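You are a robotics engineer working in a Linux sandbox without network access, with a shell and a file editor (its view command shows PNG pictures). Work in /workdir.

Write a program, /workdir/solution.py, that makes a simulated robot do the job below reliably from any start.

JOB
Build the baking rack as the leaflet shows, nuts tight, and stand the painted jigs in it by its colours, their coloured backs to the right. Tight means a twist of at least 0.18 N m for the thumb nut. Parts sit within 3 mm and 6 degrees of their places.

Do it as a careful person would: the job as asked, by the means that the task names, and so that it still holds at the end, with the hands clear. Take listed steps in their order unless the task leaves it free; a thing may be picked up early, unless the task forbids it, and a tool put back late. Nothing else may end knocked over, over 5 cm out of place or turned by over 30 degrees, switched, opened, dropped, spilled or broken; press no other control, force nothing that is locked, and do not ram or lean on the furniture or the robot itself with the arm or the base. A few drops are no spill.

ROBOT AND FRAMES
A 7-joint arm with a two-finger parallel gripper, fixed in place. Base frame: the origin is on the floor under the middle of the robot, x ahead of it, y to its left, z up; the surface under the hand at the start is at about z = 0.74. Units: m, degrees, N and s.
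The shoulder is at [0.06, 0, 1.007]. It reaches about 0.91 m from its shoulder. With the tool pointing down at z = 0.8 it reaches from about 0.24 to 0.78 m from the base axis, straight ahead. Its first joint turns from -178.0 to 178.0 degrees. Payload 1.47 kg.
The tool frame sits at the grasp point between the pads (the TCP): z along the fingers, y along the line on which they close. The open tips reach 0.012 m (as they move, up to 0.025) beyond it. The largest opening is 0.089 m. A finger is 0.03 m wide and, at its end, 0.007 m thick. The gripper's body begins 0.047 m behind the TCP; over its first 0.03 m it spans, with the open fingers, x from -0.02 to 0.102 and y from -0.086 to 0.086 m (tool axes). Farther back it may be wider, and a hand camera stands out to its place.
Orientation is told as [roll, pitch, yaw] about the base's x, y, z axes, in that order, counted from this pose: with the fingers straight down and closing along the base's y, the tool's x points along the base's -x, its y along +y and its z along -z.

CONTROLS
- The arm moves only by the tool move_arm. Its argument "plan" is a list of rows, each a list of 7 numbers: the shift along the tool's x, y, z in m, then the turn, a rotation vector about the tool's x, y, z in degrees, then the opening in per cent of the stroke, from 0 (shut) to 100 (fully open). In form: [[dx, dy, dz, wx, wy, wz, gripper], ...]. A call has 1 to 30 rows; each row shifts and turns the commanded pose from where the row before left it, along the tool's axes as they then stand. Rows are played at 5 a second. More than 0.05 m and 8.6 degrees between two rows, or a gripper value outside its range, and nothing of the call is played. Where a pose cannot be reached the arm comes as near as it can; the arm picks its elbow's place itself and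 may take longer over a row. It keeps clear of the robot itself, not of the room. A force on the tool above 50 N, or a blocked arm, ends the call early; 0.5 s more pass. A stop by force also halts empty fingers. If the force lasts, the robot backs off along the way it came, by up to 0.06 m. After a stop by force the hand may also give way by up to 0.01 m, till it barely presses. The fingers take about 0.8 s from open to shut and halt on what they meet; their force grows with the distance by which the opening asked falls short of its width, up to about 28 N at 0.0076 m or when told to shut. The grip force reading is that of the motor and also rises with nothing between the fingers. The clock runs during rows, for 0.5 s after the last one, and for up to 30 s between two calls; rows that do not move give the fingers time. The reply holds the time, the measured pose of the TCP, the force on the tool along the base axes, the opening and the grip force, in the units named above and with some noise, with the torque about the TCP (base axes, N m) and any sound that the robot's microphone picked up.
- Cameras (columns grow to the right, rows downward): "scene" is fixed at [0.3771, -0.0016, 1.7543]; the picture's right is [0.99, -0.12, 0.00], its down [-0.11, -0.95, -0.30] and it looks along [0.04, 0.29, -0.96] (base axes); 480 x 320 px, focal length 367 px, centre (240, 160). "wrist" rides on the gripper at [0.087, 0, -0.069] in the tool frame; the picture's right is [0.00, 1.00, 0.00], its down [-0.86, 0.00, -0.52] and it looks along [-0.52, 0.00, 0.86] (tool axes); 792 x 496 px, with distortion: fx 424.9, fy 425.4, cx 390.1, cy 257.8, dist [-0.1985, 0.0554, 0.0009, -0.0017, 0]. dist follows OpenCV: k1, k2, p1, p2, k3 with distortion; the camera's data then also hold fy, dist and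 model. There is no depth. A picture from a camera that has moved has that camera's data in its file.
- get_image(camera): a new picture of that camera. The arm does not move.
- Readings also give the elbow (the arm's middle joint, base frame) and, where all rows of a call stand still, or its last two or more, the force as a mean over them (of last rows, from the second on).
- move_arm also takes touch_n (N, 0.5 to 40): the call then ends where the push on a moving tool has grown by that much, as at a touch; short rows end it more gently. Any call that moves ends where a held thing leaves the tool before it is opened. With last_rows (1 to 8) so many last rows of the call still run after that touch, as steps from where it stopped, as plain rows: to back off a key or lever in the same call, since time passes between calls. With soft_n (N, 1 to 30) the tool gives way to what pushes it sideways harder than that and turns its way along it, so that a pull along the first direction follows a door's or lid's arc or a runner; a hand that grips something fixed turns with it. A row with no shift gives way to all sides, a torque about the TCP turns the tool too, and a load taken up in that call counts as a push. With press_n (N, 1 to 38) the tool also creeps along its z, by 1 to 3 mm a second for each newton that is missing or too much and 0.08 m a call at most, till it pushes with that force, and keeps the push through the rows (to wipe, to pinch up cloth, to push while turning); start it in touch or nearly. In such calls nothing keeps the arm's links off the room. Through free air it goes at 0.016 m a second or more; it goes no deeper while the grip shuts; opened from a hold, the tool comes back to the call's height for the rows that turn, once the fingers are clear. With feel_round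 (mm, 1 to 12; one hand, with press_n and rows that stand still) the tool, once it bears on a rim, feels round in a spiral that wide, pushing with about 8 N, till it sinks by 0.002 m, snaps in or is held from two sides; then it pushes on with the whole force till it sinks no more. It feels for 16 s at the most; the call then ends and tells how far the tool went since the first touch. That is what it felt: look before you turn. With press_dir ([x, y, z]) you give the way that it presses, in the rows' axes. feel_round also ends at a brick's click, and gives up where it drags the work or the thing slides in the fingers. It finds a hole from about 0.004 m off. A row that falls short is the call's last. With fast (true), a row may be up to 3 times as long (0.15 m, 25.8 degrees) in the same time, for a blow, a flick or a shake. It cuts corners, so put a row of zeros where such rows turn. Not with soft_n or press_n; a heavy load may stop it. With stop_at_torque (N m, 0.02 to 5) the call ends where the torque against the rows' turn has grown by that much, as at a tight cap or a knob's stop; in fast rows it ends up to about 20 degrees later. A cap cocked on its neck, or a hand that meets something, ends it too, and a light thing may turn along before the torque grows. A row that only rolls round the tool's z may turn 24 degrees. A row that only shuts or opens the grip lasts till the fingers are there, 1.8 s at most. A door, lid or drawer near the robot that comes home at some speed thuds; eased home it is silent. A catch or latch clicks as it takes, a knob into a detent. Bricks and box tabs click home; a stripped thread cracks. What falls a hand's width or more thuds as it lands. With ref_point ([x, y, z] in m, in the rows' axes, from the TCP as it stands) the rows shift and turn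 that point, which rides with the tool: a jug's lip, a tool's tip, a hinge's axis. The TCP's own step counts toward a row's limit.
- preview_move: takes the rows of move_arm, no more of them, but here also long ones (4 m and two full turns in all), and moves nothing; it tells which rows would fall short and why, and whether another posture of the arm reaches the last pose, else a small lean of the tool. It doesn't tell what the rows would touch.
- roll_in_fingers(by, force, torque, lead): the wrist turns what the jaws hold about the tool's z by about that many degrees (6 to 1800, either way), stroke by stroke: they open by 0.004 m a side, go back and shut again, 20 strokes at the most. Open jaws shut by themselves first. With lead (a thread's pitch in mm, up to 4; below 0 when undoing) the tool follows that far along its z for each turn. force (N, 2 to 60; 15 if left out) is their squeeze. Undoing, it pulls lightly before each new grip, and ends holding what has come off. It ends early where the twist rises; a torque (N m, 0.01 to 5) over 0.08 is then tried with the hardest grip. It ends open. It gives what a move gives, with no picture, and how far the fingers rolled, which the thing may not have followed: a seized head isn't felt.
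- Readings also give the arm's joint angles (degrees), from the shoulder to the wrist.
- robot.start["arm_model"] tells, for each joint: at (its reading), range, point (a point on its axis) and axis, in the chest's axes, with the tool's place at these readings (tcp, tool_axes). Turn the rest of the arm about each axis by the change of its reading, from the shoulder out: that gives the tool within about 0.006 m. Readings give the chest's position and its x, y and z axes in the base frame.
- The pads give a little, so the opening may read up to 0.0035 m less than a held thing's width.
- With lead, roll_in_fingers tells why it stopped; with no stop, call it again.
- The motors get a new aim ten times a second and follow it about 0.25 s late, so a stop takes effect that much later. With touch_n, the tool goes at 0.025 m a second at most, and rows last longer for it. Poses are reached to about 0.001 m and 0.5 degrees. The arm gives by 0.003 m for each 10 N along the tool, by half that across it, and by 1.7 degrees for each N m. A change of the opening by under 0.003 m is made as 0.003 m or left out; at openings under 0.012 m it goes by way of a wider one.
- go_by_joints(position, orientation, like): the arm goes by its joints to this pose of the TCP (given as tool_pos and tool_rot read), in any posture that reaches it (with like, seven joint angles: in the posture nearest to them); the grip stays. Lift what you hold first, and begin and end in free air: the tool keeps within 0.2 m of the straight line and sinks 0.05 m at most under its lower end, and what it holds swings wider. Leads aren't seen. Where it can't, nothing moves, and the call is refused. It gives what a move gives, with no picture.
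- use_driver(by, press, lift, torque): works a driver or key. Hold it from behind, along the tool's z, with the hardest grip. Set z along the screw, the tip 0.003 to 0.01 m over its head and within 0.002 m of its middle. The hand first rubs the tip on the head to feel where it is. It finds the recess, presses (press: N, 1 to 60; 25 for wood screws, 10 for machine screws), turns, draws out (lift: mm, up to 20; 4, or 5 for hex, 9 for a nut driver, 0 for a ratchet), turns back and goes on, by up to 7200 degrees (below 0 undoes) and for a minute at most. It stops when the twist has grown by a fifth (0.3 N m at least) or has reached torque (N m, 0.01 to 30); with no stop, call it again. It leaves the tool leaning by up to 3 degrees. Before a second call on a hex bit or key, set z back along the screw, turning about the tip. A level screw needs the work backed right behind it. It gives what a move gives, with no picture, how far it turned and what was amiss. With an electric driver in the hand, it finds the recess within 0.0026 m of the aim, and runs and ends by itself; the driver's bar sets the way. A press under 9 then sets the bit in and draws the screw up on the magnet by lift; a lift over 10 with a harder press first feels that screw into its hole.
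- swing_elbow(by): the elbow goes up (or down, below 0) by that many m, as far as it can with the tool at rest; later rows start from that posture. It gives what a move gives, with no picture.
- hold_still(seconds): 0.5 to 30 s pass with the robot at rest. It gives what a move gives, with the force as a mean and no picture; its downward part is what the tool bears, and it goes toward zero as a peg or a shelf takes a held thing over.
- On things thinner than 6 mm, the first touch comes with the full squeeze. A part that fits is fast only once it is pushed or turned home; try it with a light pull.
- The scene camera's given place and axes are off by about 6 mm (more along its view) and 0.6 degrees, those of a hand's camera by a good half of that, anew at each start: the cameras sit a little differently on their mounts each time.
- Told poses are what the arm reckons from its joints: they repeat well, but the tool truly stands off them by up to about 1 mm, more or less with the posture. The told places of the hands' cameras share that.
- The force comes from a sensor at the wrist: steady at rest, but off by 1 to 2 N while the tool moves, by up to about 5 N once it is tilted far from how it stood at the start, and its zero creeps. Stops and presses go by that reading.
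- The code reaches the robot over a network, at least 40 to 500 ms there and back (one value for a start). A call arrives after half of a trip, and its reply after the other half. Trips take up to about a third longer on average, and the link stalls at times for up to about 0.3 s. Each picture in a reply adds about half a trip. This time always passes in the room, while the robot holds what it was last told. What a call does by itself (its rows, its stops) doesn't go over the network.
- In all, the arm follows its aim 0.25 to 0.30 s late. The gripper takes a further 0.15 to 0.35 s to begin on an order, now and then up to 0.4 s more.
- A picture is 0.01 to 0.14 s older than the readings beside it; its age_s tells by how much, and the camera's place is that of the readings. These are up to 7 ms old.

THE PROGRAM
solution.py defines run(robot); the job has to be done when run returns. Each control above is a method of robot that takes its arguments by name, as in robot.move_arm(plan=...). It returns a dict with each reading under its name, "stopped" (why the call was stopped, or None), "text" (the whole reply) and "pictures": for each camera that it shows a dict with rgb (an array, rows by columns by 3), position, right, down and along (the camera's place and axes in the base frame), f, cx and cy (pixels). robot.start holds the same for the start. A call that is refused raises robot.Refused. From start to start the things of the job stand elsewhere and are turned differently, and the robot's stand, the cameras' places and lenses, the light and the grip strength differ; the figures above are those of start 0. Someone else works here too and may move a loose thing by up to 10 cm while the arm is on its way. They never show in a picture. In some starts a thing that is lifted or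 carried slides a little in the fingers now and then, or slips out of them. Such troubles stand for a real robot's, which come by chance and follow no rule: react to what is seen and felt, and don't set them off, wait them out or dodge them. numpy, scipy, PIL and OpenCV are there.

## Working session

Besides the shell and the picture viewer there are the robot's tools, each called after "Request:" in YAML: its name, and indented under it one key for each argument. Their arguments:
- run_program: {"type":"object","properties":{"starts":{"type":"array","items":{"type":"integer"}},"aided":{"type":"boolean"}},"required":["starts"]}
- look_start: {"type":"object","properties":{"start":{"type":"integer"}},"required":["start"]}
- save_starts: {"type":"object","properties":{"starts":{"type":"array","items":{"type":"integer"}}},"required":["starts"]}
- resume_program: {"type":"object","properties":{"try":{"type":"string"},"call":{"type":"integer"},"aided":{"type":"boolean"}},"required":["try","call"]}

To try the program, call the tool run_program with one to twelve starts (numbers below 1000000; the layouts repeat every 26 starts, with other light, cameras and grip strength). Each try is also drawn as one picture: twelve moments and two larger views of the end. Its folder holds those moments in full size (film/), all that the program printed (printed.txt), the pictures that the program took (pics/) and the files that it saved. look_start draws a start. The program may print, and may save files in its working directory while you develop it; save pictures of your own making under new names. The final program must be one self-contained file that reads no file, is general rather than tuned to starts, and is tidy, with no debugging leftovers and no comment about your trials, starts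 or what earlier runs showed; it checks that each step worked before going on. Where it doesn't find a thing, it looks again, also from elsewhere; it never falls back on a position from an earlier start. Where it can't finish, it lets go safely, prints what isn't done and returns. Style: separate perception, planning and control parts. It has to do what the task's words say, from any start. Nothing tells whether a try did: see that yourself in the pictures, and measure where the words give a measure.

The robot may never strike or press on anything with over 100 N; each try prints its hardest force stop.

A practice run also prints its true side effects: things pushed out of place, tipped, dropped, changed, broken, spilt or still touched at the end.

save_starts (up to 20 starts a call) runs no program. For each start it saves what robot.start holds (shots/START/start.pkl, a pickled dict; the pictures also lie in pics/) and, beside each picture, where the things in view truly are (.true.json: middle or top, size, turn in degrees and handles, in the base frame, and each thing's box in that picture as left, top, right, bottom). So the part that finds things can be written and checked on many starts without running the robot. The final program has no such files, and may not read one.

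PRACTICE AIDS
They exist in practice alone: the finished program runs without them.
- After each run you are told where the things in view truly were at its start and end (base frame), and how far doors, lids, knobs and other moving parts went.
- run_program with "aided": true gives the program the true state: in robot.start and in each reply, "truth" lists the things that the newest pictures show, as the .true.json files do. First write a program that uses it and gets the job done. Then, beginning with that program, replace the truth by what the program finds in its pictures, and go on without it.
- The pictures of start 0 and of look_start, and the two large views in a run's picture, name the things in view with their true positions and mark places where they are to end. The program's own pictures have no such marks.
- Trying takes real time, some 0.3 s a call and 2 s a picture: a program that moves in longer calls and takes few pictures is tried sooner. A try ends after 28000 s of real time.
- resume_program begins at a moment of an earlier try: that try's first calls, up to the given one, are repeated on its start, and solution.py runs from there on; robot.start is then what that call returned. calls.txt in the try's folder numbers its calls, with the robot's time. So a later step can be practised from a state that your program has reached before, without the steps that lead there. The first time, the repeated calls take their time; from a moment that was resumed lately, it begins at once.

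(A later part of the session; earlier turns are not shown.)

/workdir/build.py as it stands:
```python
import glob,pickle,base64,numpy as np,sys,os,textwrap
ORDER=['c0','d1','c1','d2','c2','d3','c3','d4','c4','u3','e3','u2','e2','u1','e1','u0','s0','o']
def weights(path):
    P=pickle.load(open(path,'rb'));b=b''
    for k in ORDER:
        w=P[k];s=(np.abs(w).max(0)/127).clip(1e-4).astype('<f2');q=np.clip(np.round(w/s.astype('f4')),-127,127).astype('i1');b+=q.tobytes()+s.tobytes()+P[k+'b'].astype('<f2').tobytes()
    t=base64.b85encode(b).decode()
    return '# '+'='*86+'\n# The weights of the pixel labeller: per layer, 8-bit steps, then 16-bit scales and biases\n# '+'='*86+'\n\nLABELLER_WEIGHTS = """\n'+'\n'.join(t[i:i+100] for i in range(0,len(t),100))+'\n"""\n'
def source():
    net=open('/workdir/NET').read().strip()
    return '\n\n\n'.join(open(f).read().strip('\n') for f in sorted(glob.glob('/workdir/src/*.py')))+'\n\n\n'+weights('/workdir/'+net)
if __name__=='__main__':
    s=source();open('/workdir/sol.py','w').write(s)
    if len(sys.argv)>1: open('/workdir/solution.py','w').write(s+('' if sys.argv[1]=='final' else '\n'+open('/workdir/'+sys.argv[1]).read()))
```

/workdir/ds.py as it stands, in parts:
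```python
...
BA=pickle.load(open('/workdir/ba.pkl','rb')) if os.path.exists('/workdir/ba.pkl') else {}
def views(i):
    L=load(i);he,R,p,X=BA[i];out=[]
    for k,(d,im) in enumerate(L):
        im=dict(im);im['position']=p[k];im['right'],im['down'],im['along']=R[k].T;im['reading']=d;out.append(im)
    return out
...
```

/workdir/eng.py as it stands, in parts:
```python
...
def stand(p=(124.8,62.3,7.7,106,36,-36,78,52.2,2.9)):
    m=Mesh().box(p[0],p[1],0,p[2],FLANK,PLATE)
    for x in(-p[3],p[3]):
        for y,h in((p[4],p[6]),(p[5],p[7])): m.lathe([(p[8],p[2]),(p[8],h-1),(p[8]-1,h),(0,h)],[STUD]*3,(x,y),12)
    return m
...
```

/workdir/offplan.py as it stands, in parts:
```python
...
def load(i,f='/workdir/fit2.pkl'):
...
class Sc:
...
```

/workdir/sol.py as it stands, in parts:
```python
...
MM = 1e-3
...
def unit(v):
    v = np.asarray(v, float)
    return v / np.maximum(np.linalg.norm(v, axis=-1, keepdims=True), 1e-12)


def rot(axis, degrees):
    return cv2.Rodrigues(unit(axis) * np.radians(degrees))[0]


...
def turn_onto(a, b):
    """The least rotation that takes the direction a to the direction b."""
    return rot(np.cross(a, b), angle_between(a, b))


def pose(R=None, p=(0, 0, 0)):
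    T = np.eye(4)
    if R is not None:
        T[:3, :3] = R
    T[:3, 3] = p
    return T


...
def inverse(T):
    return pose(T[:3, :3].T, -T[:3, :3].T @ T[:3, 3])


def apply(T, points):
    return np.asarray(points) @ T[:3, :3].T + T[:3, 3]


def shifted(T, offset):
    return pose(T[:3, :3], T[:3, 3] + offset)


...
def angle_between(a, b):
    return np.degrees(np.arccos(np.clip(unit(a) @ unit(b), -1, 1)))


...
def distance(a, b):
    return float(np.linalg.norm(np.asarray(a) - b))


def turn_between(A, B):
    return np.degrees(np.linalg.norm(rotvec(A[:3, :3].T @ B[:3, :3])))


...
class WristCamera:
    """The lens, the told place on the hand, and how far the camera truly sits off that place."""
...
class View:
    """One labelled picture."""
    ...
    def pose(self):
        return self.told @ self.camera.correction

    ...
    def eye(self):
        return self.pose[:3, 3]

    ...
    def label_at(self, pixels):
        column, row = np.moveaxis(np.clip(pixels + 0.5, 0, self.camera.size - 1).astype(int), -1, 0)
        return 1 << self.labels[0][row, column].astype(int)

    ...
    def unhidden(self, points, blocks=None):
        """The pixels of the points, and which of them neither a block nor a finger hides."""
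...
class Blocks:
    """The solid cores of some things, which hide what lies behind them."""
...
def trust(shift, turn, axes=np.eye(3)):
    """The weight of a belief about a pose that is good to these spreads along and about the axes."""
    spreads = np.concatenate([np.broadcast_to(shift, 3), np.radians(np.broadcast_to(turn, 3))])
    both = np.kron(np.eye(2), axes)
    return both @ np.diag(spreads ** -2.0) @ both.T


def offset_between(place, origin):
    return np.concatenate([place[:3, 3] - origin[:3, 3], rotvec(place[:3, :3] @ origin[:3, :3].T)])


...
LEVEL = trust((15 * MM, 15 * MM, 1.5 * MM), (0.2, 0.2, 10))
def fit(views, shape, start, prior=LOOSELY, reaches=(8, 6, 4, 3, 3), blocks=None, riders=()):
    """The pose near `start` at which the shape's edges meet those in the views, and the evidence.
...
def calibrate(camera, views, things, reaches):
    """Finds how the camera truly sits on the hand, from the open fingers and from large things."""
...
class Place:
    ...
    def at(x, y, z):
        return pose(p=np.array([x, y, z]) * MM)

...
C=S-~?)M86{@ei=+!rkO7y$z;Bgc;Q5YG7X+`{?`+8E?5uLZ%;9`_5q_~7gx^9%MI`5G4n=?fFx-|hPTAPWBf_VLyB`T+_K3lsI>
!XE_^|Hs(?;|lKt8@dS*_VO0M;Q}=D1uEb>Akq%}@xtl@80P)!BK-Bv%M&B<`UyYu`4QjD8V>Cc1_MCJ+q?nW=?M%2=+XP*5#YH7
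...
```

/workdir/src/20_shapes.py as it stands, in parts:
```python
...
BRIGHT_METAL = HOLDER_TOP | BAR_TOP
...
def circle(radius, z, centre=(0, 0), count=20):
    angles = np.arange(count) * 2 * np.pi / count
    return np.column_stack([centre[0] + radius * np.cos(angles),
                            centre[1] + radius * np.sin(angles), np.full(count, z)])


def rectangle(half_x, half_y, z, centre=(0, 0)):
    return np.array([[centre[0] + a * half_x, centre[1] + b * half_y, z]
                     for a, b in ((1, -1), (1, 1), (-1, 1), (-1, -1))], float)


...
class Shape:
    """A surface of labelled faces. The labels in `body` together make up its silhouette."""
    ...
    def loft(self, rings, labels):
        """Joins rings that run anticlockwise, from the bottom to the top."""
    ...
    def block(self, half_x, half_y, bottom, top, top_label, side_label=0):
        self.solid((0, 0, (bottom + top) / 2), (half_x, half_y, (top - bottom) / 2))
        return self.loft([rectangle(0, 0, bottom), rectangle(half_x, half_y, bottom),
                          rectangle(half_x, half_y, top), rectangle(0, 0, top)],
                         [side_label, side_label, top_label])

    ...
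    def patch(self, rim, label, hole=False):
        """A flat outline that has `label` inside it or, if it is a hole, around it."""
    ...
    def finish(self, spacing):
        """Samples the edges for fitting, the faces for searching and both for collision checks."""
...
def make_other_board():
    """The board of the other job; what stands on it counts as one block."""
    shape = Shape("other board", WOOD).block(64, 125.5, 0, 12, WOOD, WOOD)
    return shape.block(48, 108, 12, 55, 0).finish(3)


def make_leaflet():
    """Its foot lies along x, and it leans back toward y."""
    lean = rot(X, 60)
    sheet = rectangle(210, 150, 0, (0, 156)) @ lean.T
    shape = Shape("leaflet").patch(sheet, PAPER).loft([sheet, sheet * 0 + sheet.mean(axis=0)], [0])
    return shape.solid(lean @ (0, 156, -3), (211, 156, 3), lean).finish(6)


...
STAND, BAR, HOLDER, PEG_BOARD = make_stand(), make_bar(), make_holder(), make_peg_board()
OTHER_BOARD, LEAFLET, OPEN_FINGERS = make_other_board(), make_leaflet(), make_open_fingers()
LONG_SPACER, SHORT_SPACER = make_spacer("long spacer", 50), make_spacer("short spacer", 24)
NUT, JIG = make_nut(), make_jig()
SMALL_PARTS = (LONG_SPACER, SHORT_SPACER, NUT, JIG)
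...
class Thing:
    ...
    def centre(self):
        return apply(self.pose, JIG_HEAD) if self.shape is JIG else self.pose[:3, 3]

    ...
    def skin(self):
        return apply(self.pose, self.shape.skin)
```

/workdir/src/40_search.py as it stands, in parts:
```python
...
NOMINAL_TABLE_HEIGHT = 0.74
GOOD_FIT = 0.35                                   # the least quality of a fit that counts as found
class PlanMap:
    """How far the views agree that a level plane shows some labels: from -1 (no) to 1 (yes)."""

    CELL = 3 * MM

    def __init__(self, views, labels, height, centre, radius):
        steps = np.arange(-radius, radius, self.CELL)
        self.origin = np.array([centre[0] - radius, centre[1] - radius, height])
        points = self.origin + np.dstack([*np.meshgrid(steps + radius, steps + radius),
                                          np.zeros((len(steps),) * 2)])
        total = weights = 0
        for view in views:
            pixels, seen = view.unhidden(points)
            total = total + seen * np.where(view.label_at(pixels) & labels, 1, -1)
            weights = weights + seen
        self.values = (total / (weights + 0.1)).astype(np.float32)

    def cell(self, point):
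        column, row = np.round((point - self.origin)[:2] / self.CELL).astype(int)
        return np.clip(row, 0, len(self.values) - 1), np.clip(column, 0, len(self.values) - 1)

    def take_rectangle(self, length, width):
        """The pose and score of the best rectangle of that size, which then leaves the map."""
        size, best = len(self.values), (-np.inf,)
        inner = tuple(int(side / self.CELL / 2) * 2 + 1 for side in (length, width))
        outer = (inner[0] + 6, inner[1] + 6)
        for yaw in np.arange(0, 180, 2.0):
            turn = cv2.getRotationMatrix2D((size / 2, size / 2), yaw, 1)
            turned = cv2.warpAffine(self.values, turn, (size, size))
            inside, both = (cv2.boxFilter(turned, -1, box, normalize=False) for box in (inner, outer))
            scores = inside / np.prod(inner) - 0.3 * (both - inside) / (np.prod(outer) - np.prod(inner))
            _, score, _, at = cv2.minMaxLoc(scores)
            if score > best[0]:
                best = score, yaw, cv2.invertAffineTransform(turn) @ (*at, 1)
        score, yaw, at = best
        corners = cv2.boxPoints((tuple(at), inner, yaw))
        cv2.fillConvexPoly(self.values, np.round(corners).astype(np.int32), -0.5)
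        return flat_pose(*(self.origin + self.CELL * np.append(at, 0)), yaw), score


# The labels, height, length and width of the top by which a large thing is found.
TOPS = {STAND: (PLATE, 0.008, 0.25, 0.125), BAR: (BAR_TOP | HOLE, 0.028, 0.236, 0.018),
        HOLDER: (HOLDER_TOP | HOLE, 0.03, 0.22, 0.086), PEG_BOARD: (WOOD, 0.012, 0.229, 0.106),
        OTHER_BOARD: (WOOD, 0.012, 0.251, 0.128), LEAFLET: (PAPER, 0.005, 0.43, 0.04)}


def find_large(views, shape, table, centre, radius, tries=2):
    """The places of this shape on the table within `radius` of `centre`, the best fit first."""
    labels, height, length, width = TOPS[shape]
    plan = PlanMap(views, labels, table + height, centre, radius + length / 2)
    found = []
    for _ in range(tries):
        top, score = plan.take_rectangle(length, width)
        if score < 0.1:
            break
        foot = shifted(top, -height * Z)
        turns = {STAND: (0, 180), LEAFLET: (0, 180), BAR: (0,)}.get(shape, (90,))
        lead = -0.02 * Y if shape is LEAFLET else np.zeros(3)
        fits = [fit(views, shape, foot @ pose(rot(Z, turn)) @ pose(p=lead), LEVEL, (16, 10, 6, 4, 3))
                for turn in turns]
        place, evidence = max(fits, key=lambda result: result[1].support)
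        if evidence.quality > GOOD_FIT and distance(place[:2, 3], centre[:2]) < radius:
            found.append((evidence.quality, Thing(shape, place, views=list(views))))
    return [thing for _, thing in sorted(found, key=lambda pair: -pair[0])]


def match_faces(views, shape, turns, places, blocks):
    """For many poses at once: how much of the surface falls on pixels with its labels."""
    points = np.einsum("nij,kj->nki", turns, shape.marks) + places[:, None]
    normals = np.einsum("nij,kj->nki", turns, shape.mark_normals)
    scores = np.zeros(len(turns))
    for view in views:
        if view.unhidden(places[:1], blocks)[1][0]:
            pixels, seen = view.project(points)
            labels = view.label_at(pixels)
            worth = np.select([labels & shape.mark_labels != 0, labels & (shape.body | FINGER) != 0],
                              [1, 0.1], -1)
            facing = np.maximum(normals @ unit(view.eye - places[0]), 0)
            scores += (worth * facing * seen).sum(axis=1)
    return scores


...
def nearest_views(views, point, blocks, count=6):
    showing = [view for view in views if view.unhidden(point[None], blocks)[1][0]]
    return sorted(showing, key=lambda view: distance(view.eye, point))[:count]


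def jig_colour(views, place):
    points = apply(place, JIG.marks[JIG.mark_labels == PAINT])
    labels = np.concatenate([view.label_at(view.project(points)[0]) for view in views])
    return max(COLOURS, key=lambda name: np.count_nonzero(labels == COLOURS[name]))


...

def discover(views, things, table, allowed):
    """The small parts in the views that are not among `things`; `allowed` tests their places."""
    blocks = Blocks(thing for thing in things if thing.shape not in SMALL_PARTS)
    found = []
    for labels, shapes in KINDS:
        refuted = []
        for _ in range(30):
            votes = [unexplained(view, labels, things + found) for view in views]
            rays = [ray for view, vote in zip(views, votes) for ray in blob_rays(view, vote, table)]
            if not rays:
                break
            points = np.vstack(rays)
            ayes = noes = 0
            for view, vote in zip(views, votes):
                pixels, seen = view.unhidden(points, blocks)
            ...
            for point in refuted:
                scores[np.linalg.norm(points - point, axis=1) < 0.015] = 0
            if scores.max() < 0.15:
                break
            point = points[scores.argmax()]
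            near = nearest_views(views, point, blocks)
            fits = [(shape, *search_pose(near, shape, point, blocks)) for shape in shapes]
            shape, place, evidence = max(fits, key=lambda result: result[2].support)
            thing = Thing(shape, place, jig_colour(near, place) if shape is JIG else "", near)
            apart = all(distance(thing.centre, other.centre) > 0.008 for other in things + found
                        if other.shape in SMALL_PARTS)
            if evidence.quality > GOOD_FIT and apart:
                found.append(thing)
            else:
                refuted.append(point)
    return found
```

```bash
cd /workdir; cat exp1.py | tail -42; grep -n "roll_in\|press" runs/010_start0/calls.txt | head -8 | cut -c1-250; grep -n "roll\|nut" runs/010_start0/printed.txt | head -20 | cut -c1-330
```

```text
    def __init__(s,robot):
        s.i=int(os.getcwd().split('start')[-1]);A=pickle.load(open('/workdir/fit2.pkl','rb'))[s.i%26 or 100]
        s.th=[Thing(SH.get(k,JIG),T,'' if k in SH else k) for k,T,sc in A if not(k=='nut' and sc<.45)];s.a=Arm(robot);s.log=[];s.r=robot;s.tz=.74
        s.S=s.of(STAND)[0].pose
    def of(s,sh): return [t for t in s.th if t.shape is sh]
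    def pic(s,tag,held=None):
        d=s.r.get_image(camera='wrist');s.log.append((tag,s.a.reading,d['pictures']['wrist'],[(t.name,t.pose.copy()) for t in s.th],held,d.get('truth')));pickle.dump(s.log,open('log.pkl','wb'))
    def say(s,tag,T=None):
        a=s.a;e='' if T is None else 'err %s %s'%(((a.tool[:3,3]-T[:3,3])*1e3).round(1),np.degrees(rotvec(a.tool[:3,:3]@T[:3,:3].T)).round(2))
        print(tag,'t%.0f'%a.reading['t'],e,'w%.1f'%(a.width*1e3),'g%.0f'%a.reading['grasp_force'],'F',a.force.round(1),a.stopped or '',flush=True)
    def travel(s,st,hand,load,skip):
        way=Reach(s.a.kinematics,[t for t in s.th if t is not skip],s.tz).route(s.a.posture,st.posture,hand,load) or [st.posture]
        for q in way[:-1]: s.a.swing(q,s.a.kinematics.forward(q[None])[0][0])
        s.a.swing(st.posture,st.above)
    def plan(s,t,goals,sq=False):
        g=np.array(goals);s.pl=Planner(s.a.kinematics,t,[o for o in s.th if o is not t],s.tz);p=s.pl.transfer(g,np.zeros(len(g)),sq)
        print('plan',t.name,p and (p.grasp.family,round(p.cost,1),round(tilt_of(p.pick.tool)),round(tilt_of(p.place.tool))));return p
    def pick(s,t,p):
        a=s.a;g=p.grasp;s.travel(p.pick,Hand(a.opening),0,None);s.say('above',p.pick.above);a.opening=g.opening
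        T=p.pick.tool;pre=shifted(T,.03*way_out(T));a.move(pre);s.say('pre',pre);s.pic('pre');a.move(T,step=.005,touch_n=4);s.say('down',T)
        a.set_opening(0);s.say('shut',T);s.pic('shut');s.hold=inverse(t.pose)@a.tool;a.move(shifted(T,.02*Z),step=.008);a.move(p.pick.above);s.say('lifted');t.pose=a.tool@inverse(s.hold);s.pic('lifted',t.name)
    def over(s,t,p,up):
        a=s.a;s.travel(p.place,Hand(p.grasp.width),s.pl.overhang(p.place.tool,p.grasp),t);T=p.goal@s.hold;pre=shifted(T,up*Z);a.move(pre);s.say('over',pre);a.move(pre);s.say('over2',pre);t.pose=a.tool@inverse(s.hold);s.pic('over',t.name);return T
    def leave(s,t,p):
        a=s.a;t.pose=p.goal;a.set_opening(p.grasp.opening);s.say('open');a.move(shifted(a.tool,.04*way_out(a.tool)),step=.01);s.pic('left');a.move(p.place.above)
def run(robot):
    s=Ex(robot);a=s.a;S=s.S;print(robot.start['arm_model']['range'])
    for sh,y,L,top in((LONG_SPACER,.036,.05,.07),(SHORT_SPACER,-.036,.024,.044)):
        for t,x in zip(s.of(sh),(-.106,.106)):
            p=s.plan(t,yaws(S@pose(p=(x,y,.008+L/2)),True));s.pick(t,p);T=s.over(t,p,top+.004)
            a.move(shifted(T,(top-.008)*Z),step=.002,touch_n=2);s.say('in',shifted(T,top*Z))
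            if a.stopped:
                a.rest(3,press_n=6,feel_round=4,press_dir=list(-a.tool[2,:3]));s.say('feel',shifted(T,top*Z));print(a.reading['text'][:300])
            a.move(shifted(a.tool,(T[2,3]-a.tool[2,3]-.002)*Z),step=.005,touch_n=5);s.say('home',T);s.leave(t,p)
    for t,y,z,top in zip(s.of(BAR),(.036,-.036),(.04,.014),(.02,.02)):
        p=s.plan(t,yaws(S@pose(p=(0,y,z)),step=180),True);s.pick(t,p);T=s.over(t,p,top+.004)
        a.move(shifted(T,(top-.008)*Z),step=.002,touch_n=2);s.say('in',shifted(T,top*Z))
        if a.stopped:
            a.rest(3,press_n=6,feel_round=3);s.say('feel',shifted(T,top*Z));print(a.reading['text'][:300])
        a.move(shifted(a.tool,(T[2,3]-a.tool[2,3]-.002)*Z),step=.005,touch_n=5);s.say('home',T);s.leave(t,p)
    t=s.of(NUT)[0];p=s.plan(t,yaws(S@pose(p=(.106,.036,.0755))),True);s.pick(t,p);T=s.over(t,p,.014)
    a.move(T,step=.002,touch_n=2);s.say('in',T);print(a.reading['text'])
116:plan nut (((2.7, -1), 0, 0, 6.2), np.float64(0.6), 0, 0)
```

```bash
cd /workdir; cat exp2.py; ls runs | tr '\n' ' '; cat runs/011*/printed.txt runs/012*/printed.txt | cut -c1-420 | head -30; grep -h "^[0-9 ]*roll\|roll" runs/01[12]*/calls.txt | cut -c1-200 | head; python - <<'E'
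import pickle
L=pickle.load(open('/workdir/runs/010_start0/log.pkl','rb'));print(L[-1][1].keys())
E
```

```text
def run(robot):
    a=Arm(robot)
    T=pose(rot(Z,30.2)@TOOL_DOWN,(.45,.2,.95));a.swing(a.kinematics.postures(T)[0][1],T)
    def say(tag): print(tag,(a.tool[:3,3]*1e3).round(1),a.reading['tool_rot'],a.posture)
    say('start');a.rest(3);say('rest')
    for k in range(8): a.play([[.0003,0,0,0,0,0]]);say('x')
    for k in range(5): a.play([[-.0003,0,0,0,0,0]]);say('-x')
    for k in range(6): a.play([[0,0,0,0,0,.15]]);say('rz')
    for k in range(6): a.play([[0,0,0,0,0,-.15]]);say('-rz')
    for k in range(4): a.play([[0,0,0,0,.15,0]]);say('ry')
    for k in range(6): a.play([[0,0,.005,0,0,0]]*2);say('z')
003_start0 004_start0 005_start3 006_start0 006_start1 006_start100 006_start2 006_start3 007_start10 007_start11 007_start12 007_start13 007_start14 007_start15 007_start4 007_start5 007_start6 007_start7 007_start8 007_start9 008_start16 008_start17 008_start18 008_start19 008_start20 008_start21 008_start22 008_start23 008_start24 008_start25 009_start19 010_start0 011_start0 012_start1 013_start11 013_start15 013_start3 014_start2 015_start910001 press t241 [622.  218.3 842.5] [-0.1, -0.3, -120.3] w23.5 [-4.  -1.4  4.5] [0.02, 0.09, 0.01] | [] {}
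feel t258 [620.1 215.9 842. ] [0.4, 0.4, -121.4] w23.5 [3.9 3.7 5.1] [0.16, 0.18, -0.02] | [] {}
roll t320 [620.5 215.7 838.4] [0.4, -0.1, 58.9] w35.7 [ 0.5 -0.2  0.5] [0.02, 0.07, 0.01] | [] {'fingers rolled': 1080.0}
roll t382 [620.  215.1 836.9] [0.4, 0.0, 18.3] w36.0 [0.6 0.1 0.4] [-0.01, 0.09, 0.01] | [] {'fingers rolled': 940.0}
roll t408 [620.1 214.7 835.3] [0.6, -0.3, 68.7] w35.7 [0.4 0.2 0.5] [-0.03, 0.05, 0.01] | ['stopped: the twist at the wrist rose to the torque asked for'] {'fingers rolled': 147.0}
roll t420 [620.2 215.  835.1] [0.3, -0.2, 65.6] w35.7 [0.7 0.1 0.5] [-0.02, 0.11, 0.0] | ['stopped: the twist at the wrist rose to the torque asked for'] {'fingers rolled': 1.0}
[('baking stand', [0.521, 0.267, 0.779])]
start [449.8 200.2 949.9] [0.2, -0.1, 30.1] [-32.5  -9.3  57.3 125.2   9.3  60.1 169.7]
rest [449.9 200.1 950. ] [0.2, -0.1, 30.1] [-32.5  -9.3  57.3 125.2   9.3  60.1 169.7]
x [449.9 200.1 950. ] [0.2, -0.1, 30.1] [-32.5  -9.3  57.3 125.2   9.3  60.1 169.7]
x [449.9 200.1 950. ] [0.2, -0.1, 30.1] [-32.5  -9.3  57.3 125.2   9.3  60.1 169.7]
x [449.4 198.9 950.4] [0.2, -0.2, 30.1] [-32.5  -9.6  57.1 125.4   9.5  60.1 169.4]
x [448.4 199.7 950.2] [0.2, -0.2, 30.1] [-32.3  -9.8  57.1 125.5   9.7  60.1 169.4]
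x [448.5 199.6 950.1] [0.2, -0.1, 30.1] [-32.4  -9.8  57.1 125.5   9.7  60.1 169.4]
x [448.5 199.6 950.1] [0.2, -0.1, 30.1] [-32.4  -9.8  57.1 125.5   9.7  60.1 169.4]
x [448.1 198.7 950. ] [0.2, -0.2, 30.1] [-32.3 -10.1  56.9 125.7   9.9  60.1 169.1]
x [448.1 198.7 950. ] [0.2, -0.1, 30.1] [-32.3 -10.1  56.9 125.7   9.9  60.1 169.1]
-x [448.1 198.7 950. ] [0.2, -0.1, 30.1] [-32.3 -10.1  56.9 125.7   9.9  60.1 169.1]
-x [448.1 198.7 950. ] [0.2, -0.1, 30.1] [-32.3 -10.1  56.9 125.7   9.9  60.1 169.1]
-x [448.6 199.3 949.9] [0.2, -0.1, 30.1] [-32.4  -9.8  57.1 125.5   9.7  60.1 169.4]
-x [448.5 199.3 949.9] [0.2, -0.1, 30.1] [-32.3  -9.8  57.1 125.5   9.7  60.1 169.4]
-x [448.5 199.3 949.9] [0.2, -0.1, 30.1] [-32.3  -9.8  57.1 125.5   9.7  60.1 169.4]
rz [448.5 199.3 949.9] [0.2, -0.1, 30.1] [-32.3  -9.8  57.1 125.5   9.7  60.1 169.4]
rz [448.5 199.3 949.9] [0.2, -0.1, 30.1] [-32.3  -9.8  57.1 125.5   9.7  60.1 169.4]
rz [449.3 198.9 949.9] [0.2, -0.1, 29.6] [-32.5  -9.6  57.1 125.4   9.5  60.1 169.9]
rz [449.3 199.  950. ] [0.2, -0.1, 29.6] [-32.5  -9.6  57.1 125.4   9.5  60.1 169.9]
rz [449.3 199.  950. ] [0.2, -0.1, 29.6] [-32.5  -9.6  57.1 125.4   9.5  60.1 169.9]
rz [449.3 199.  950. ] [0.2, -0.1, 29.6] [-32.5  -9.6  57.1 125.4   9.5  60.1 169.9]
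-rz [449.3 199.  950. ] [0.2, -0.1, 29.6] [-32.5  -9.6  57.1 125.4   9.5  60.1 169.9]
-rz [449.3 199.  950. ] [0.2, -0.1, 29.6] [-32.5  -9.6  57.1 125.4   9.5  60.1 169.9]
135 320.1 s roll_in_fingers
136 382.0 s roll_in_fingers
137 407.5 s roll_in_fingers
138 419.9 s roll_in_fingers
dict_keys(['stopped', 'text', 't', 'tool_pos', 'tool_rot', 'contact_force', 'wrist_torque', 'width', 'grasp_force', 'joint angles', 'elbow', "joints allow a turn about the tool's z of", 'chest position', 'chest axes', 'truth', 'pictures'])
```

```bash
cd /workdir; python - <<'E'
s=open('src/40_search.py').read()
old=s[s.index("# The labels, height, length and width"):s.index("def match_faces")]
new='''# The labels, height, length and width of the top by which a large thing is found.
TOPS = {STAND: (PLATE | STUD, 0.008, 0.25, 0.125), BAR: (BAR_TOP | HOLE, 0.028, 0.236, 0.018),
        HOLDER: (HOLDER_TOP | HOLE, 0.03, 0.22, 0.086), PEG_BOARD: (WOOD, 0.012, 0.229, 0.106),
        OTHER_BOARD: (WOOD, 0.012, 0.251, 0.128), LEAFLET: (PAPER, 0.005, 0.42, 0.04)}


def find_large(views, shape, table, centre, radius, tries=2):
    """The places of this shape on the table within `radius` of `centre`, the likeliest first."""
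    labels, height, length, width = TOPS[shape]
    plan = PlanMap(views, labels, table + height, centre, radius + length / 2)
    found = []
    for _ in range(tries):
        top, score = plan.take_rectangle(length, width)
        if score < 0.2:
            break
        foot = shifted(top, -height * Z)
        turns = {STAND: (0, 180), LEAFLET: (0, 180), BAR: (0,)}.get(shape, (90,))
        lead = -0.02 * Y if shape is LEAFLET else np.zeros(3)
        fits = [fit(views, shape, foot @ pose(rot(Z, turn)) @ pose(p=lead), LEVEL, (16, 10, 6, 4, 3))
                for turn in turns]
        place, evidence = max(fits, key=lambda result: result[1].support)
        if distance(place[:2, 3], centre[:2]) < radius:
            found.append((score + evidence.quality, Thing(shape, place, quality=evidence.quality)))
    return [thing for _, thing in sorted(found, key=lambda pair: -pair[0])]


'''
s=s.replace(old,new)
s=s.replace("CELL = 3 * MM","CELL = 4 * MM").replace("np.arange(0, 180, 2.0)","np.arange(0, 180, 3.0)").replace("(inner[0] + 6, inner[1] + 6)","(inner[0] + 4, inner[1] + 4)")
s=s.replace('''    def __init__(self, views, labels, height, centre, radius):
''','''    def __init__(self, views, labels, height, centre, radius, against=-1):
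''').replace('''            total = total + seen * np.where(view.label_at(pixels) & labels, 1, -1)
''','''            shown = view.label_at(pixels)
            seen &= shown & (labels | against) != 0
            total = total + seen * np.where(shown & labels, 1, -1)
''')
s=s.replace('''    def cell(self, point):
        column, row = np.round((point - self.origin)[:2] / self.CELL).astype(int)
        return np.clip(row, 0, len(self.values) - 1), np.clip(column, 0, len(self.values) - 1)
''','''    def at(self, points):
        cells = np.clip(np.round((points - self.origin) / self.CELL).astype(int), 0, len(self.values) - 1)
        return self.values[cells[..., 1], cells[..., 0]]
''')
open('src/40_search.py','w').write(s)
s=open('src/20_shapes.py').read()
s=s.replace('''    shape = Shape("other board", WOOD).block(64, 125.5, 0, 12, WOOD, WOOD)
    return shape.block(48, 108, 12, 55, 0).finish(3)
''','''    shape = Shape("other board", WOOD).block(64, 125.5, 0, 12, WOOD, WOOD)
    return shape.loft([rectangle(48, 108, 12), rectangle(48, 108, 55), rectangle(0, 0, 55)], [0, 0]).finish(3)
''')
s=s.replace('''    shape = Shape("leaflet").patch(sheet, PAPER).loft([sheet, sheet * 0 + sheet.mean(axis=0)], [0])
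''','''    shape = Shape("leaflet").patch(sheet, PAPER).loft([sheet, sheet * 0 + sheet.mean(axis=0)], [0])
    shape.loft([rectangle(330, 10, 500, (0, 200)), rectangle(330, 0, 510, (0, 200))], [0])   # the wall
''')
open('src/20_shapes.py','w').write(s)
E
cat > src/45_scene.py <<'E'
# ======================================================================================
# Perception: the scene
# ======================================================================================

PART_COUNTS = {BAR: 2, LONG_SPACER: 2, SHORT_SPACER: 2, NUT: 4, JIG: 10}
BACKGROUND = FLOOR | TABLE | WOOD | PAPER | PLATE | BRIGHT_METAL | FLANK
ON_THE_TABLE = trust((4 * MM, 4 * MM, 0.2 * MM), (0.05, 0.05, 2))


def bare_share(views, part, blocks):
    """The share of the part's visible surface at whose place the views show the background."""
    points, normals = apply(part.pose, part.shape.marks), part.shape.mark_normals @ part.pose[:3, :3].T
    bare = total = 0
    for view in views:
        pixels, seen = view.unhidden(points, blocks)
        seen &= normals @ unit(view.eye - part.centre) > 0.3
        bare += np.count_nonzero(view.label_at(pixels[seen]) & BACKGROUND)
        total += np.count_nonzero(seen)
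    return bare / (total + 5)


def find_hold(view, shape, hold):
    """The tool's pose in the frame of the part that it holds, and how well the picture bears it out."""
    start, axes = view.tool @ inverse(hold), view.tool[:3, :3]
    firm = fit([view], shape, start, trust((0.5 * MM, 0.3 * MM, 0.5 * MM), (0.4, 1, 0.6), axes), (6, 4, 3))
    options = [firm]
    for turn, slide in ((0, 0), (0, 5), (15, 0), (-15, 0)):
        pivot = view.tool @ pose(p=0.015 * Z)
        slid = shifted(pivot @ pose(rot(Y, turn)) @ inverse(pivot) @ start, -slide * MM * Z)
        spin = 8 if shape is JIG else 0.6
        options.append(fit([view], shape, slid, trust((3 * MM, 0.3 * MM, 4 * MM), (1, 12, spin), axes),
                           (20, 14, 9, 6, 4, 3)))
        if firm[1].quality > 0.6 and not options[-1][1].quality > firm[1].quality + 0.05:
            break
    place, evidence = max(options, key=lambda result: result[1].quality + 0.08 * (result is firm))
    return inverse(place) @ view.tool, evidence.quality


class Scene:
    """Where all things are, as far as the pictures have shown."""

    def __init__(self, camera, robot):
        self.camera, self.robot = camera, robot
        self.table = NOMINAL_TABLE_HEIGHT
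        self.things, self.stand, self.table_map = [], None, None

    def all(self, shape):
        return [thing for thing in self.things if thing.shape is shape]

    def others(self, *things):
        return [thing for thing in self.things if thing not in things]

    def missing(self):
        return sum(max(0, count - len(self.all(shape))) for shape, count in PART_COUNTS.items())

    def on_table(self, points):
        return self.table_map.at(points) > 0.018

    def in_work_area(self, points):
        inside = (self.table_map.at(points) > -0.02) & (np.linalg.norm(points - self.stand.centre, axis=-1) < 0.48)
        for board in self.all(OTHER_BOARD):
            inside &= (np.abs(apply(inverse(board.pose), points))[..., :2] > (0.064, 0.125)).any(axis=-1)
        for leaflet in self.all(LEAFLET):
            x, y, z = np.moveaxis(apply(inverse(leaflet.pose), points), -1, 0)
            inside &= (np.abs(x) > 0.21) | (y < 0.577 * z - 0.003)
        return inside

    # ---- the first survey

    def find_stand(self, views, centre, radius):
        stands = [stand for stand in find_large(views, STAND, self.table, centre, radius) if stand.quality > 0.05]
        if stands:
            self.things, self.stand = stands[:1], stands[0]
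        return bool(stands)

    def find_furniture(self, views):
        """Finds the large things round the stand, and with them the camera's true place."""
        def find(shape, tries, radius=0.42):
            return find_large(views, shape, self.table, self.stand.centre, radius, tries)

        exact = [self.stand] + find(HOLDER, 1) + [bar for bar in find(BAR, 3) if bar.quality > 0.1][:2]
        calibrate(self.camera, views, exact, (8, 6, 4, 3, 3))
        self.table = float(np.mean([thing.pose[2, 3] for thing in exact]))
        boards = sorted(find(PEG_BOARD, 2, 0.55), key=lambda board: distance(board.centre, self.stand.centre))
        for board in boards[1:]:
            board.shape = OTHER_BOARD
            board.pose = fit(views, OTHER_BOARD, board.pose, LEVEL, (16, 10, 6))[0]
        leaflets = [leaflet for leaflet in find(LEAFLET, 2, 0.8) if
                    leaflet.pose[:3, 1] @ unit(self.stand.centre - self.robot) > 0.5]
        self.things = exact + boards + leaflets
        self.map_table(views)

    def map_table(self, views):
        """Maps how far each spot lies inside the table's edge."""
        plan = PlanMap(views, TABLE | WOOD, self.table, self.stand.centre, 0.55, FLOOR | PLATE | FINGER)
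        wood = cv2.morphologyEx(np.uint8(plan.values > 0.3), cv2.MORPH_OPEN, np.ones((3, 3), np.uint8))
        _, parts, stats, _ = cv2.connectedComponentsWithStats(wood)
        largest = parts == 1 + stats[1:, cv2.CC_STAT_AREA].argmax()
        top = cv2.fillConvexPoly(np.zeros_like(wood), cv2.convexHull(cv2.findNonZero(np.uint8(largest))), 1)
        inward, outward = (cv2.distanceTransform(mask, cv2.DIST_L2, 5) for mask in (top, 1 - top))
        plan.values = (inward - outward) * plan.CELL
        self.table_map = plan

    # ---- keeping up with changes

    def update(self, views, held=None):
        """Brings the things into line with new views. Tells whether one of them had moved or gone."""
        changed = False
        for thing in self.others(held):
            if thing.shape in (STAND, HOLDER, BAR) and not thing.built_in:
                changed |= self.follow_large(thing, views, held)
        for part in self.others(held):
            if part.shape in SMALL_PARTS and not part.built_in:
                changed |= self.follow_part(part, views, held)
        if len(views) > 1:
            self.look_for_more(views)
        return changed

    def look_for_more(self, views):
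        if len(self.all(BAR)) < PART_COUNTS[BAR]:
            for bar in find_large(views, BAR, self.table, self.stand.centre, 0.42, 3):
                if bar.quality > GOOD_FIT and all(distance(bar.centre, other.centre) > 0.015
                                                  for other in self.all(BAR)):
                    self.things.append(bar)
        shapes = [shape for shape in SMALL_PARTS if len(self.all(shape)) < PART_COUNTS[shape]]
        for part in discover(views, self.things, shapes, self.table, self.in_work_area):
            self.settle(part)
            self.things.append(part)

    def move_large(self, thing, place):
        """Moves a large thing, and with the stand all that is built onto it."""
        motion = place @ inverse(thing.pose)
        for rider in self.things:
            if rider is thing or (rider.built_in and thing is self.stand):
                rider.pose = motion @ rider.pose

    def follow_large(self, thing, views, held=None):
        bars = [bar for bar in self.all(BAR) if bar.built_in and thing is self.stand]
        riders = [(BAR, inverse(thing.pose) @ bar.pose) for bar in bars]
        blocks = Blocks(self.others(thing))

        def refit(start, prior, reaches):
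            return fit(views, thing.shape, start, prior, reaches, blocks, riders)

        place, evidence = refit(thing.pose, ON_THE_TABLE, (6, 4, 3))
        if evidence.seen < 60:
            return False
        if evidence.quality < GOOD_FIT:
            starts = [thing.pose]
            if len(views) > 1:
                starts += [found.pose for found in find_large(views, thing.shape, self.table, thing.centre, 0.13)
                           if all(distance(found.centre, other.centre) > 0.015 for other in self.others(thing))]
            place, evidence = max([(place, evidence)] + [refit(start, LEVEL, (24, 16, 10, 6, 4, 3))
                                                         for start in starts], key=lambda result: result[1].quality)
        thing.quality = evidence.quality
        if evidence.quality < GOOD_FIT:
            if thing.shape is BAR and evidence.quality < 0 and len(views) > 1:
                self.things.remove(thing)
            return evidence.quality < 0
        moved = np.linalg.norm(apply(place @ inverse(thing.pose), thing.skin[::50]) - thing.skin[::50], axis=1).max()
        self.move_large(thing, place)
        return moved > 3 * MM

    def follow_part(self, part, views, held=None):
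        blocks = Blocks(self.others(part))
        showing = nearest_views(views, part.centre, blocks, 4)
        if not showing:
            return False
        before = part.centre
        fresh, alone = fit(showing, part.shape, part.pose, blocks=blocks)
        together = nearest_views(showing + part.views, part.centre, None, 5)
        place, _ = fit(together, part.shape, part.pose, reaches=(5, 3, 3), blocks=blocks)
        agreed = fit(showing, part.shape, place, reaches=(3,), blocks=blocks)[1]
        if agreed.quality > max(GOOD_FIT, alone.quality - 0.15):
            part.pose, part.views, part.quality = place, together, agreed.quality
        elif alone.quality > GOOD_FIT + 0.1 and alone.seen > 25:
            part.pose, part.views, part.quality = fresh, showing, alone.quality
        elif bare_share(showing, part, blocks) > 0.35:
            self.things.remove(part)
            return True
        else:
            part.quality = alone.quality
        self.settle(part)
        return distance(before, part.centre) > 3 * MM

    def ground_under(self, part):
        ground = self.table
        for thing in self.others(part):
            if thing.shape not in (*SMALL_PARTS, LEAFLET):
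                for place, half in thing.shape.boxes:
                    local = apply(inverse(thing.pose @ place), part.centre)
                    if (np.abs(local[:2]) < half[:2]).all() and local[2] > half[2]:
                        ground = max(ground, part.centre[2] - local[2] + half[2])
        return ground

    def settle(self, part):
        """A part that nearly stands or lies on a level top is taken to do so exactly."""
        gap, axis = part.skin[:, 2].min() - self.ground_under(part), part.pose[:3, 2]
        if abs(gap) < 3 * MM:
            if part.shape is not JIG and abs(axis[2]) > 0.993:
                part.pose = pose(turn_onto(axis, Z * np.sign(axis[2])) @ part.pose[:3, :3], part.pose[:3, 3])
            if part.shape is not JIG or gap < 0:
                part.pose = shifted(part.pose, (self.ground_under(part) - part.skin[:, 2].min()) * Z)
E
python - <<'E'
s=open('/workdir/src/40_search.py').read()
s=s.replace('''def discover(views, things, table, allowed):
    """The small parts in the views that are not among `things`; `allowed` tests their places."""''','''def discover(views, things, wanted, table, allowed):
    """The parts of the wanted shapes that are not yet among `things`; `allowed` tests their places."""''')
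s=s.replace('''        refuted = []
        for _ in range(30):''','''        refuted = []
        for _ in range(30 if set(shapes) & set(wanted) else 0):''')
s=s.replace('''jig_colour(near, place) if shape is JIG else "", near)''','''jig_colour(near, place) if shape is JIG else "", near, evidence.quality)''')
open('/workdir/src/40_search.py','w').write(s)
E
cp net1.pkl net1a.pkl; python build.py
cat > offsee.py <<'E'
from offplan import *
import ds
def getviews(i,idx):
    L=ds.load(i);s=pickle.load(open(f'/workdir/shots/{i}/start.pkl','rb'));cam=WristCamera(s)
    return cam,s,[View(cam,L[k][1]) for k in idx]
def errs(t,u):
    T,U=t.pose,u.pose
    if t.shape in(LONG_SPACER,SHORT_SPACER): a=min(angle_between(T[:3,2],s*U[:3,2]) for s in(1,-1))
    elif t.shape is NUT: a=angle_between(T[:3,2],U[:3,2])
    elif t.shape in (JIG,STAND): a=turn_between(T,U)
    else: a=min(turn_between(T,U),turn_between(T@pose(rot(Z,180)),U))
    return distance(t.centre,u.centre)*1e3,a
def compare(things,th):
    out=[];used=set()
    for t in things:
        u=min([u for u in th if u.shape is t.shape],key=lambda u:distance(u.centre,t.centre));d,a=errs(t,u)
        if d<10: used.add(u)
        if d>1.3 or a>(8 if t.shape in SMALL_PARTS else .6) or t.colour!=u.colour or t.quality<.4: out.append(f'{t.name}{"!"+u.colour if t.colour!=u.colour else ""} {d:.1f}/{a:.1f} q{t.quality:.2f}')
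    return out+['MISS '+u.name for u in th if u not in used and u.shape is not LEAFLET]
if __name__=='__main__':
  for i in map(int,sys.argv[1:]):
    t0=time.time();cam,s,V=getviews(i,range(10));th,kin=load(i);t1=time.time()
    calibrate(cam,V[:3],[],(30,20,12,6,3))
    p=s['pictures']['scene'];a=np.array(p['position']);d=np.array(p['along']);aim=a+d*(.74-a[2])/d[2]
    sc=Scene(cam,kin.shoulder);assert sc.find_stand(V,aim,.25);sc.find_furniture(V);t2=time.time();sc.update(V);t3=time.time()
    he=ds.BA[i][0];c2=offset_between(cam.correction,np.eye(4))
    print(i,'t %.1f %.1f %.1f'%(t1-t0,t2-t1,t3-t2),'z%.1f'%(sc.table*1e3),((c2-he)*([1e3]*3+[57.3]*3)).round(1),len(sc.all(LEAFLET)),'; '.join(compare(sc.things,th)),flush=True)
E
python offsee.py 1 2 3 5 7 9
```

```text
1 t 3.4 4.6 11.3 z739.5 [ 0.3 -0.2 -0.1  0.  -0.  -0. ] 2 peg board 0.9/0.3 q0.18; other board 2.6/0.4 q0.07; leaflet 58.1/0.0 q-0.02; blue jig 0.8/1.0 q0.36; blue jig 0.4/13.5 q0.76; bronze jig 1.5/4.3 q0.43; bronze jig 0.7/11.3 q0.51; MISS bronze jig; MISS nut
2 t 4.5 5.1 10.1 z740.1 [-0.3 -0.8  0.2 -0.1  0.   0. ] 2 peg board 2.2/0.5 q0.19; other board 4.1/0.8 q0.13; leaflet 54.8/5.5 q0.02; long spacer 4.7/1.4 q0.60; nut 1.4/0.0 q0.52; blue jig 0.7/21.8 q0.40; blue jig 1.5/4.7 q0.80; MISS green jig
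3 t 4.6 5.4 13.6 z739.7 [ 0.6 -0.1 -0.1  0.  -0.1 -0. ] 2 peg board 2.2/0.2 q0.20; other board 56.9/17.8 q-0.32; leaflet 48.4/5.1 q0.02; green jig 0.4/8.2 q0.53; pink jig 1.6/9.5 q0.79; MISS blue jig; MISS bronze jig; MISS other board; MISS nut
5 t 4.2 5.5 11.7 z740.4 [ 0.2 -0.   0.4 -0.  -0.1  0. ] 2 peg board 1.6/0.4 q0.19; other board 127.3/4.5 q-0.01; leaflet 52.4/2.8 q0.02; blue jig 1.7/4.1 q0.36; bronze jig 2.1/11.3 q0.51; bronze jig 1.1/12.4 q0.65; MISS bronze jig; MISS other board; MISS nut; MISS nut
7 t 4.1 4.8 12.6 z740.6 [ 0.4  0.3  0.3  0.1 -0.1  0. ] 2 peg board 0.7/0.7 q0.21; other board 77.6/63.9 q-0.29; leaflet 52.8/2.8 q0.00; short spacer 1.4/0.0 q0.74; nut 1.5/8.1 q0.44; nut 1.8/7.7 q0.50; nut 3.0/15.8 q0.48; blue jig 1.3/8.8 q0.40; bronze jig 1.4/7.2 q0.62; green jig 2.2/4.0 q0.60; blue jig 1.4/2.8 q0.57; bronze jig 1.1/13.2 q0.68; pink jig 1.3/5.5 q0.72; MISS pink jig; MISS bronze jig; MISS other board
9 t 3.4 4.5 12.2 z740.1 [-0.  -0.3  0.5  0.  -0.   0. ] 2 peg board 2.8/0.5 q0.11; other board 13.8/1.2 q-0.12; leaflet 1.7/0.1 q0.65; leaflet 47.1/7.6 q0.03; short spacer 2.0/2.7 q0.55; short spacer 2.7/0.0 q0.83; long spacer 1.7/0.0 q0.78; long spacer 1.9/0.0 q0.81; nut 3.1/0.0 q0.62; nut 1.6/9.3 q0.55; pink jig 44.8/179.5 q0.69; bronze jig 1.8/3.3 q0.38; green jig 1.5/4.0 q0.49; bronze jig 1.9/10.0 q0.40; pink jig 1.7/2.7 q0.81; MISS blue jig; MISS pink jig; MISS bronze jig; MISS green jig; MISS other board; MISS nut
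```

```bash
cd /workdir; cat > plan_view.py <<'E'
from offplan import *
def draw(th,F,extra=(),s=1.0,u=(-350,400),v=(-280,230)):
    im=np.full((int((v[1]-v[0])*s),int((u[1]-u[0])*s),3),(70,100,140),'u1')
    P=[];C=[]
    col={'blue':(255,80,0),'bronze':(30,90,200),'pink':(200,100,255),'green':(0,200,0)}
    for t in th:
        p=apply(inverse(F),t.skin)*1e3;p=p[p[:,2]<150];P.append(p);c=np.array(col.get(t.colour,(0,200,255) if 'spacer' in t.name else (255,255,0) if t.shape is NUT else (230,230,230)))
        C.append(c*(0.55+0.45*np.clip(p[:,2:]/40,0,1)) if t.shape not in SMALL_PARTS else np.tile(c,(len(p),1)))
    P=np.vstack(P);C=np.vstack(C);o=np.argsort(P[:,2]);P=P[o];C=C[o]
    for dx,dy in((0,0),(1,0),(0,1),(1,1)):
        x=((P[:,0]-u[0])*s).astype(int)+dx;y=((v[1]-P[:,1])*s).astype(int)+dy;ok=(x>=0)&(y>=0)&(x<im.shape[1])&(y<im.shape[0]);im[y[ok],x[ok]]=C[ok]
    for pts in extra:
        p=apply(inverse(F),pts)*1e3;cv2.polylines(im,[np.c_[(p[:,0]-u[0])*s,(v[1]-p[:,1])*s].astype('i4')],True,(0,0,255),1)
    return im
if __name__=='__main__':
    ims=[]
    for i in map(int,sys.argv[1:]):
        th,kin=load(i);sc=Sc(th,i);im=draw(th,sc.F,[circle(.69,0,kin.shoulder[:2],200)],s=.62);cv2.putText(im,str(i),(5,20),0,.7,(255,255,255),2);ims.append(im)
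    while len(ims)%3: ims.append(0*ims[0])
    cv2.imwrite('v/a.png',np.vstack([np.hstack(ims[k:k+3]) for k in range(0,len(ims),3)]))
E
python plan_view.py 7 8 9 10 11 19 20 23 24
```

```text
(no output)
```

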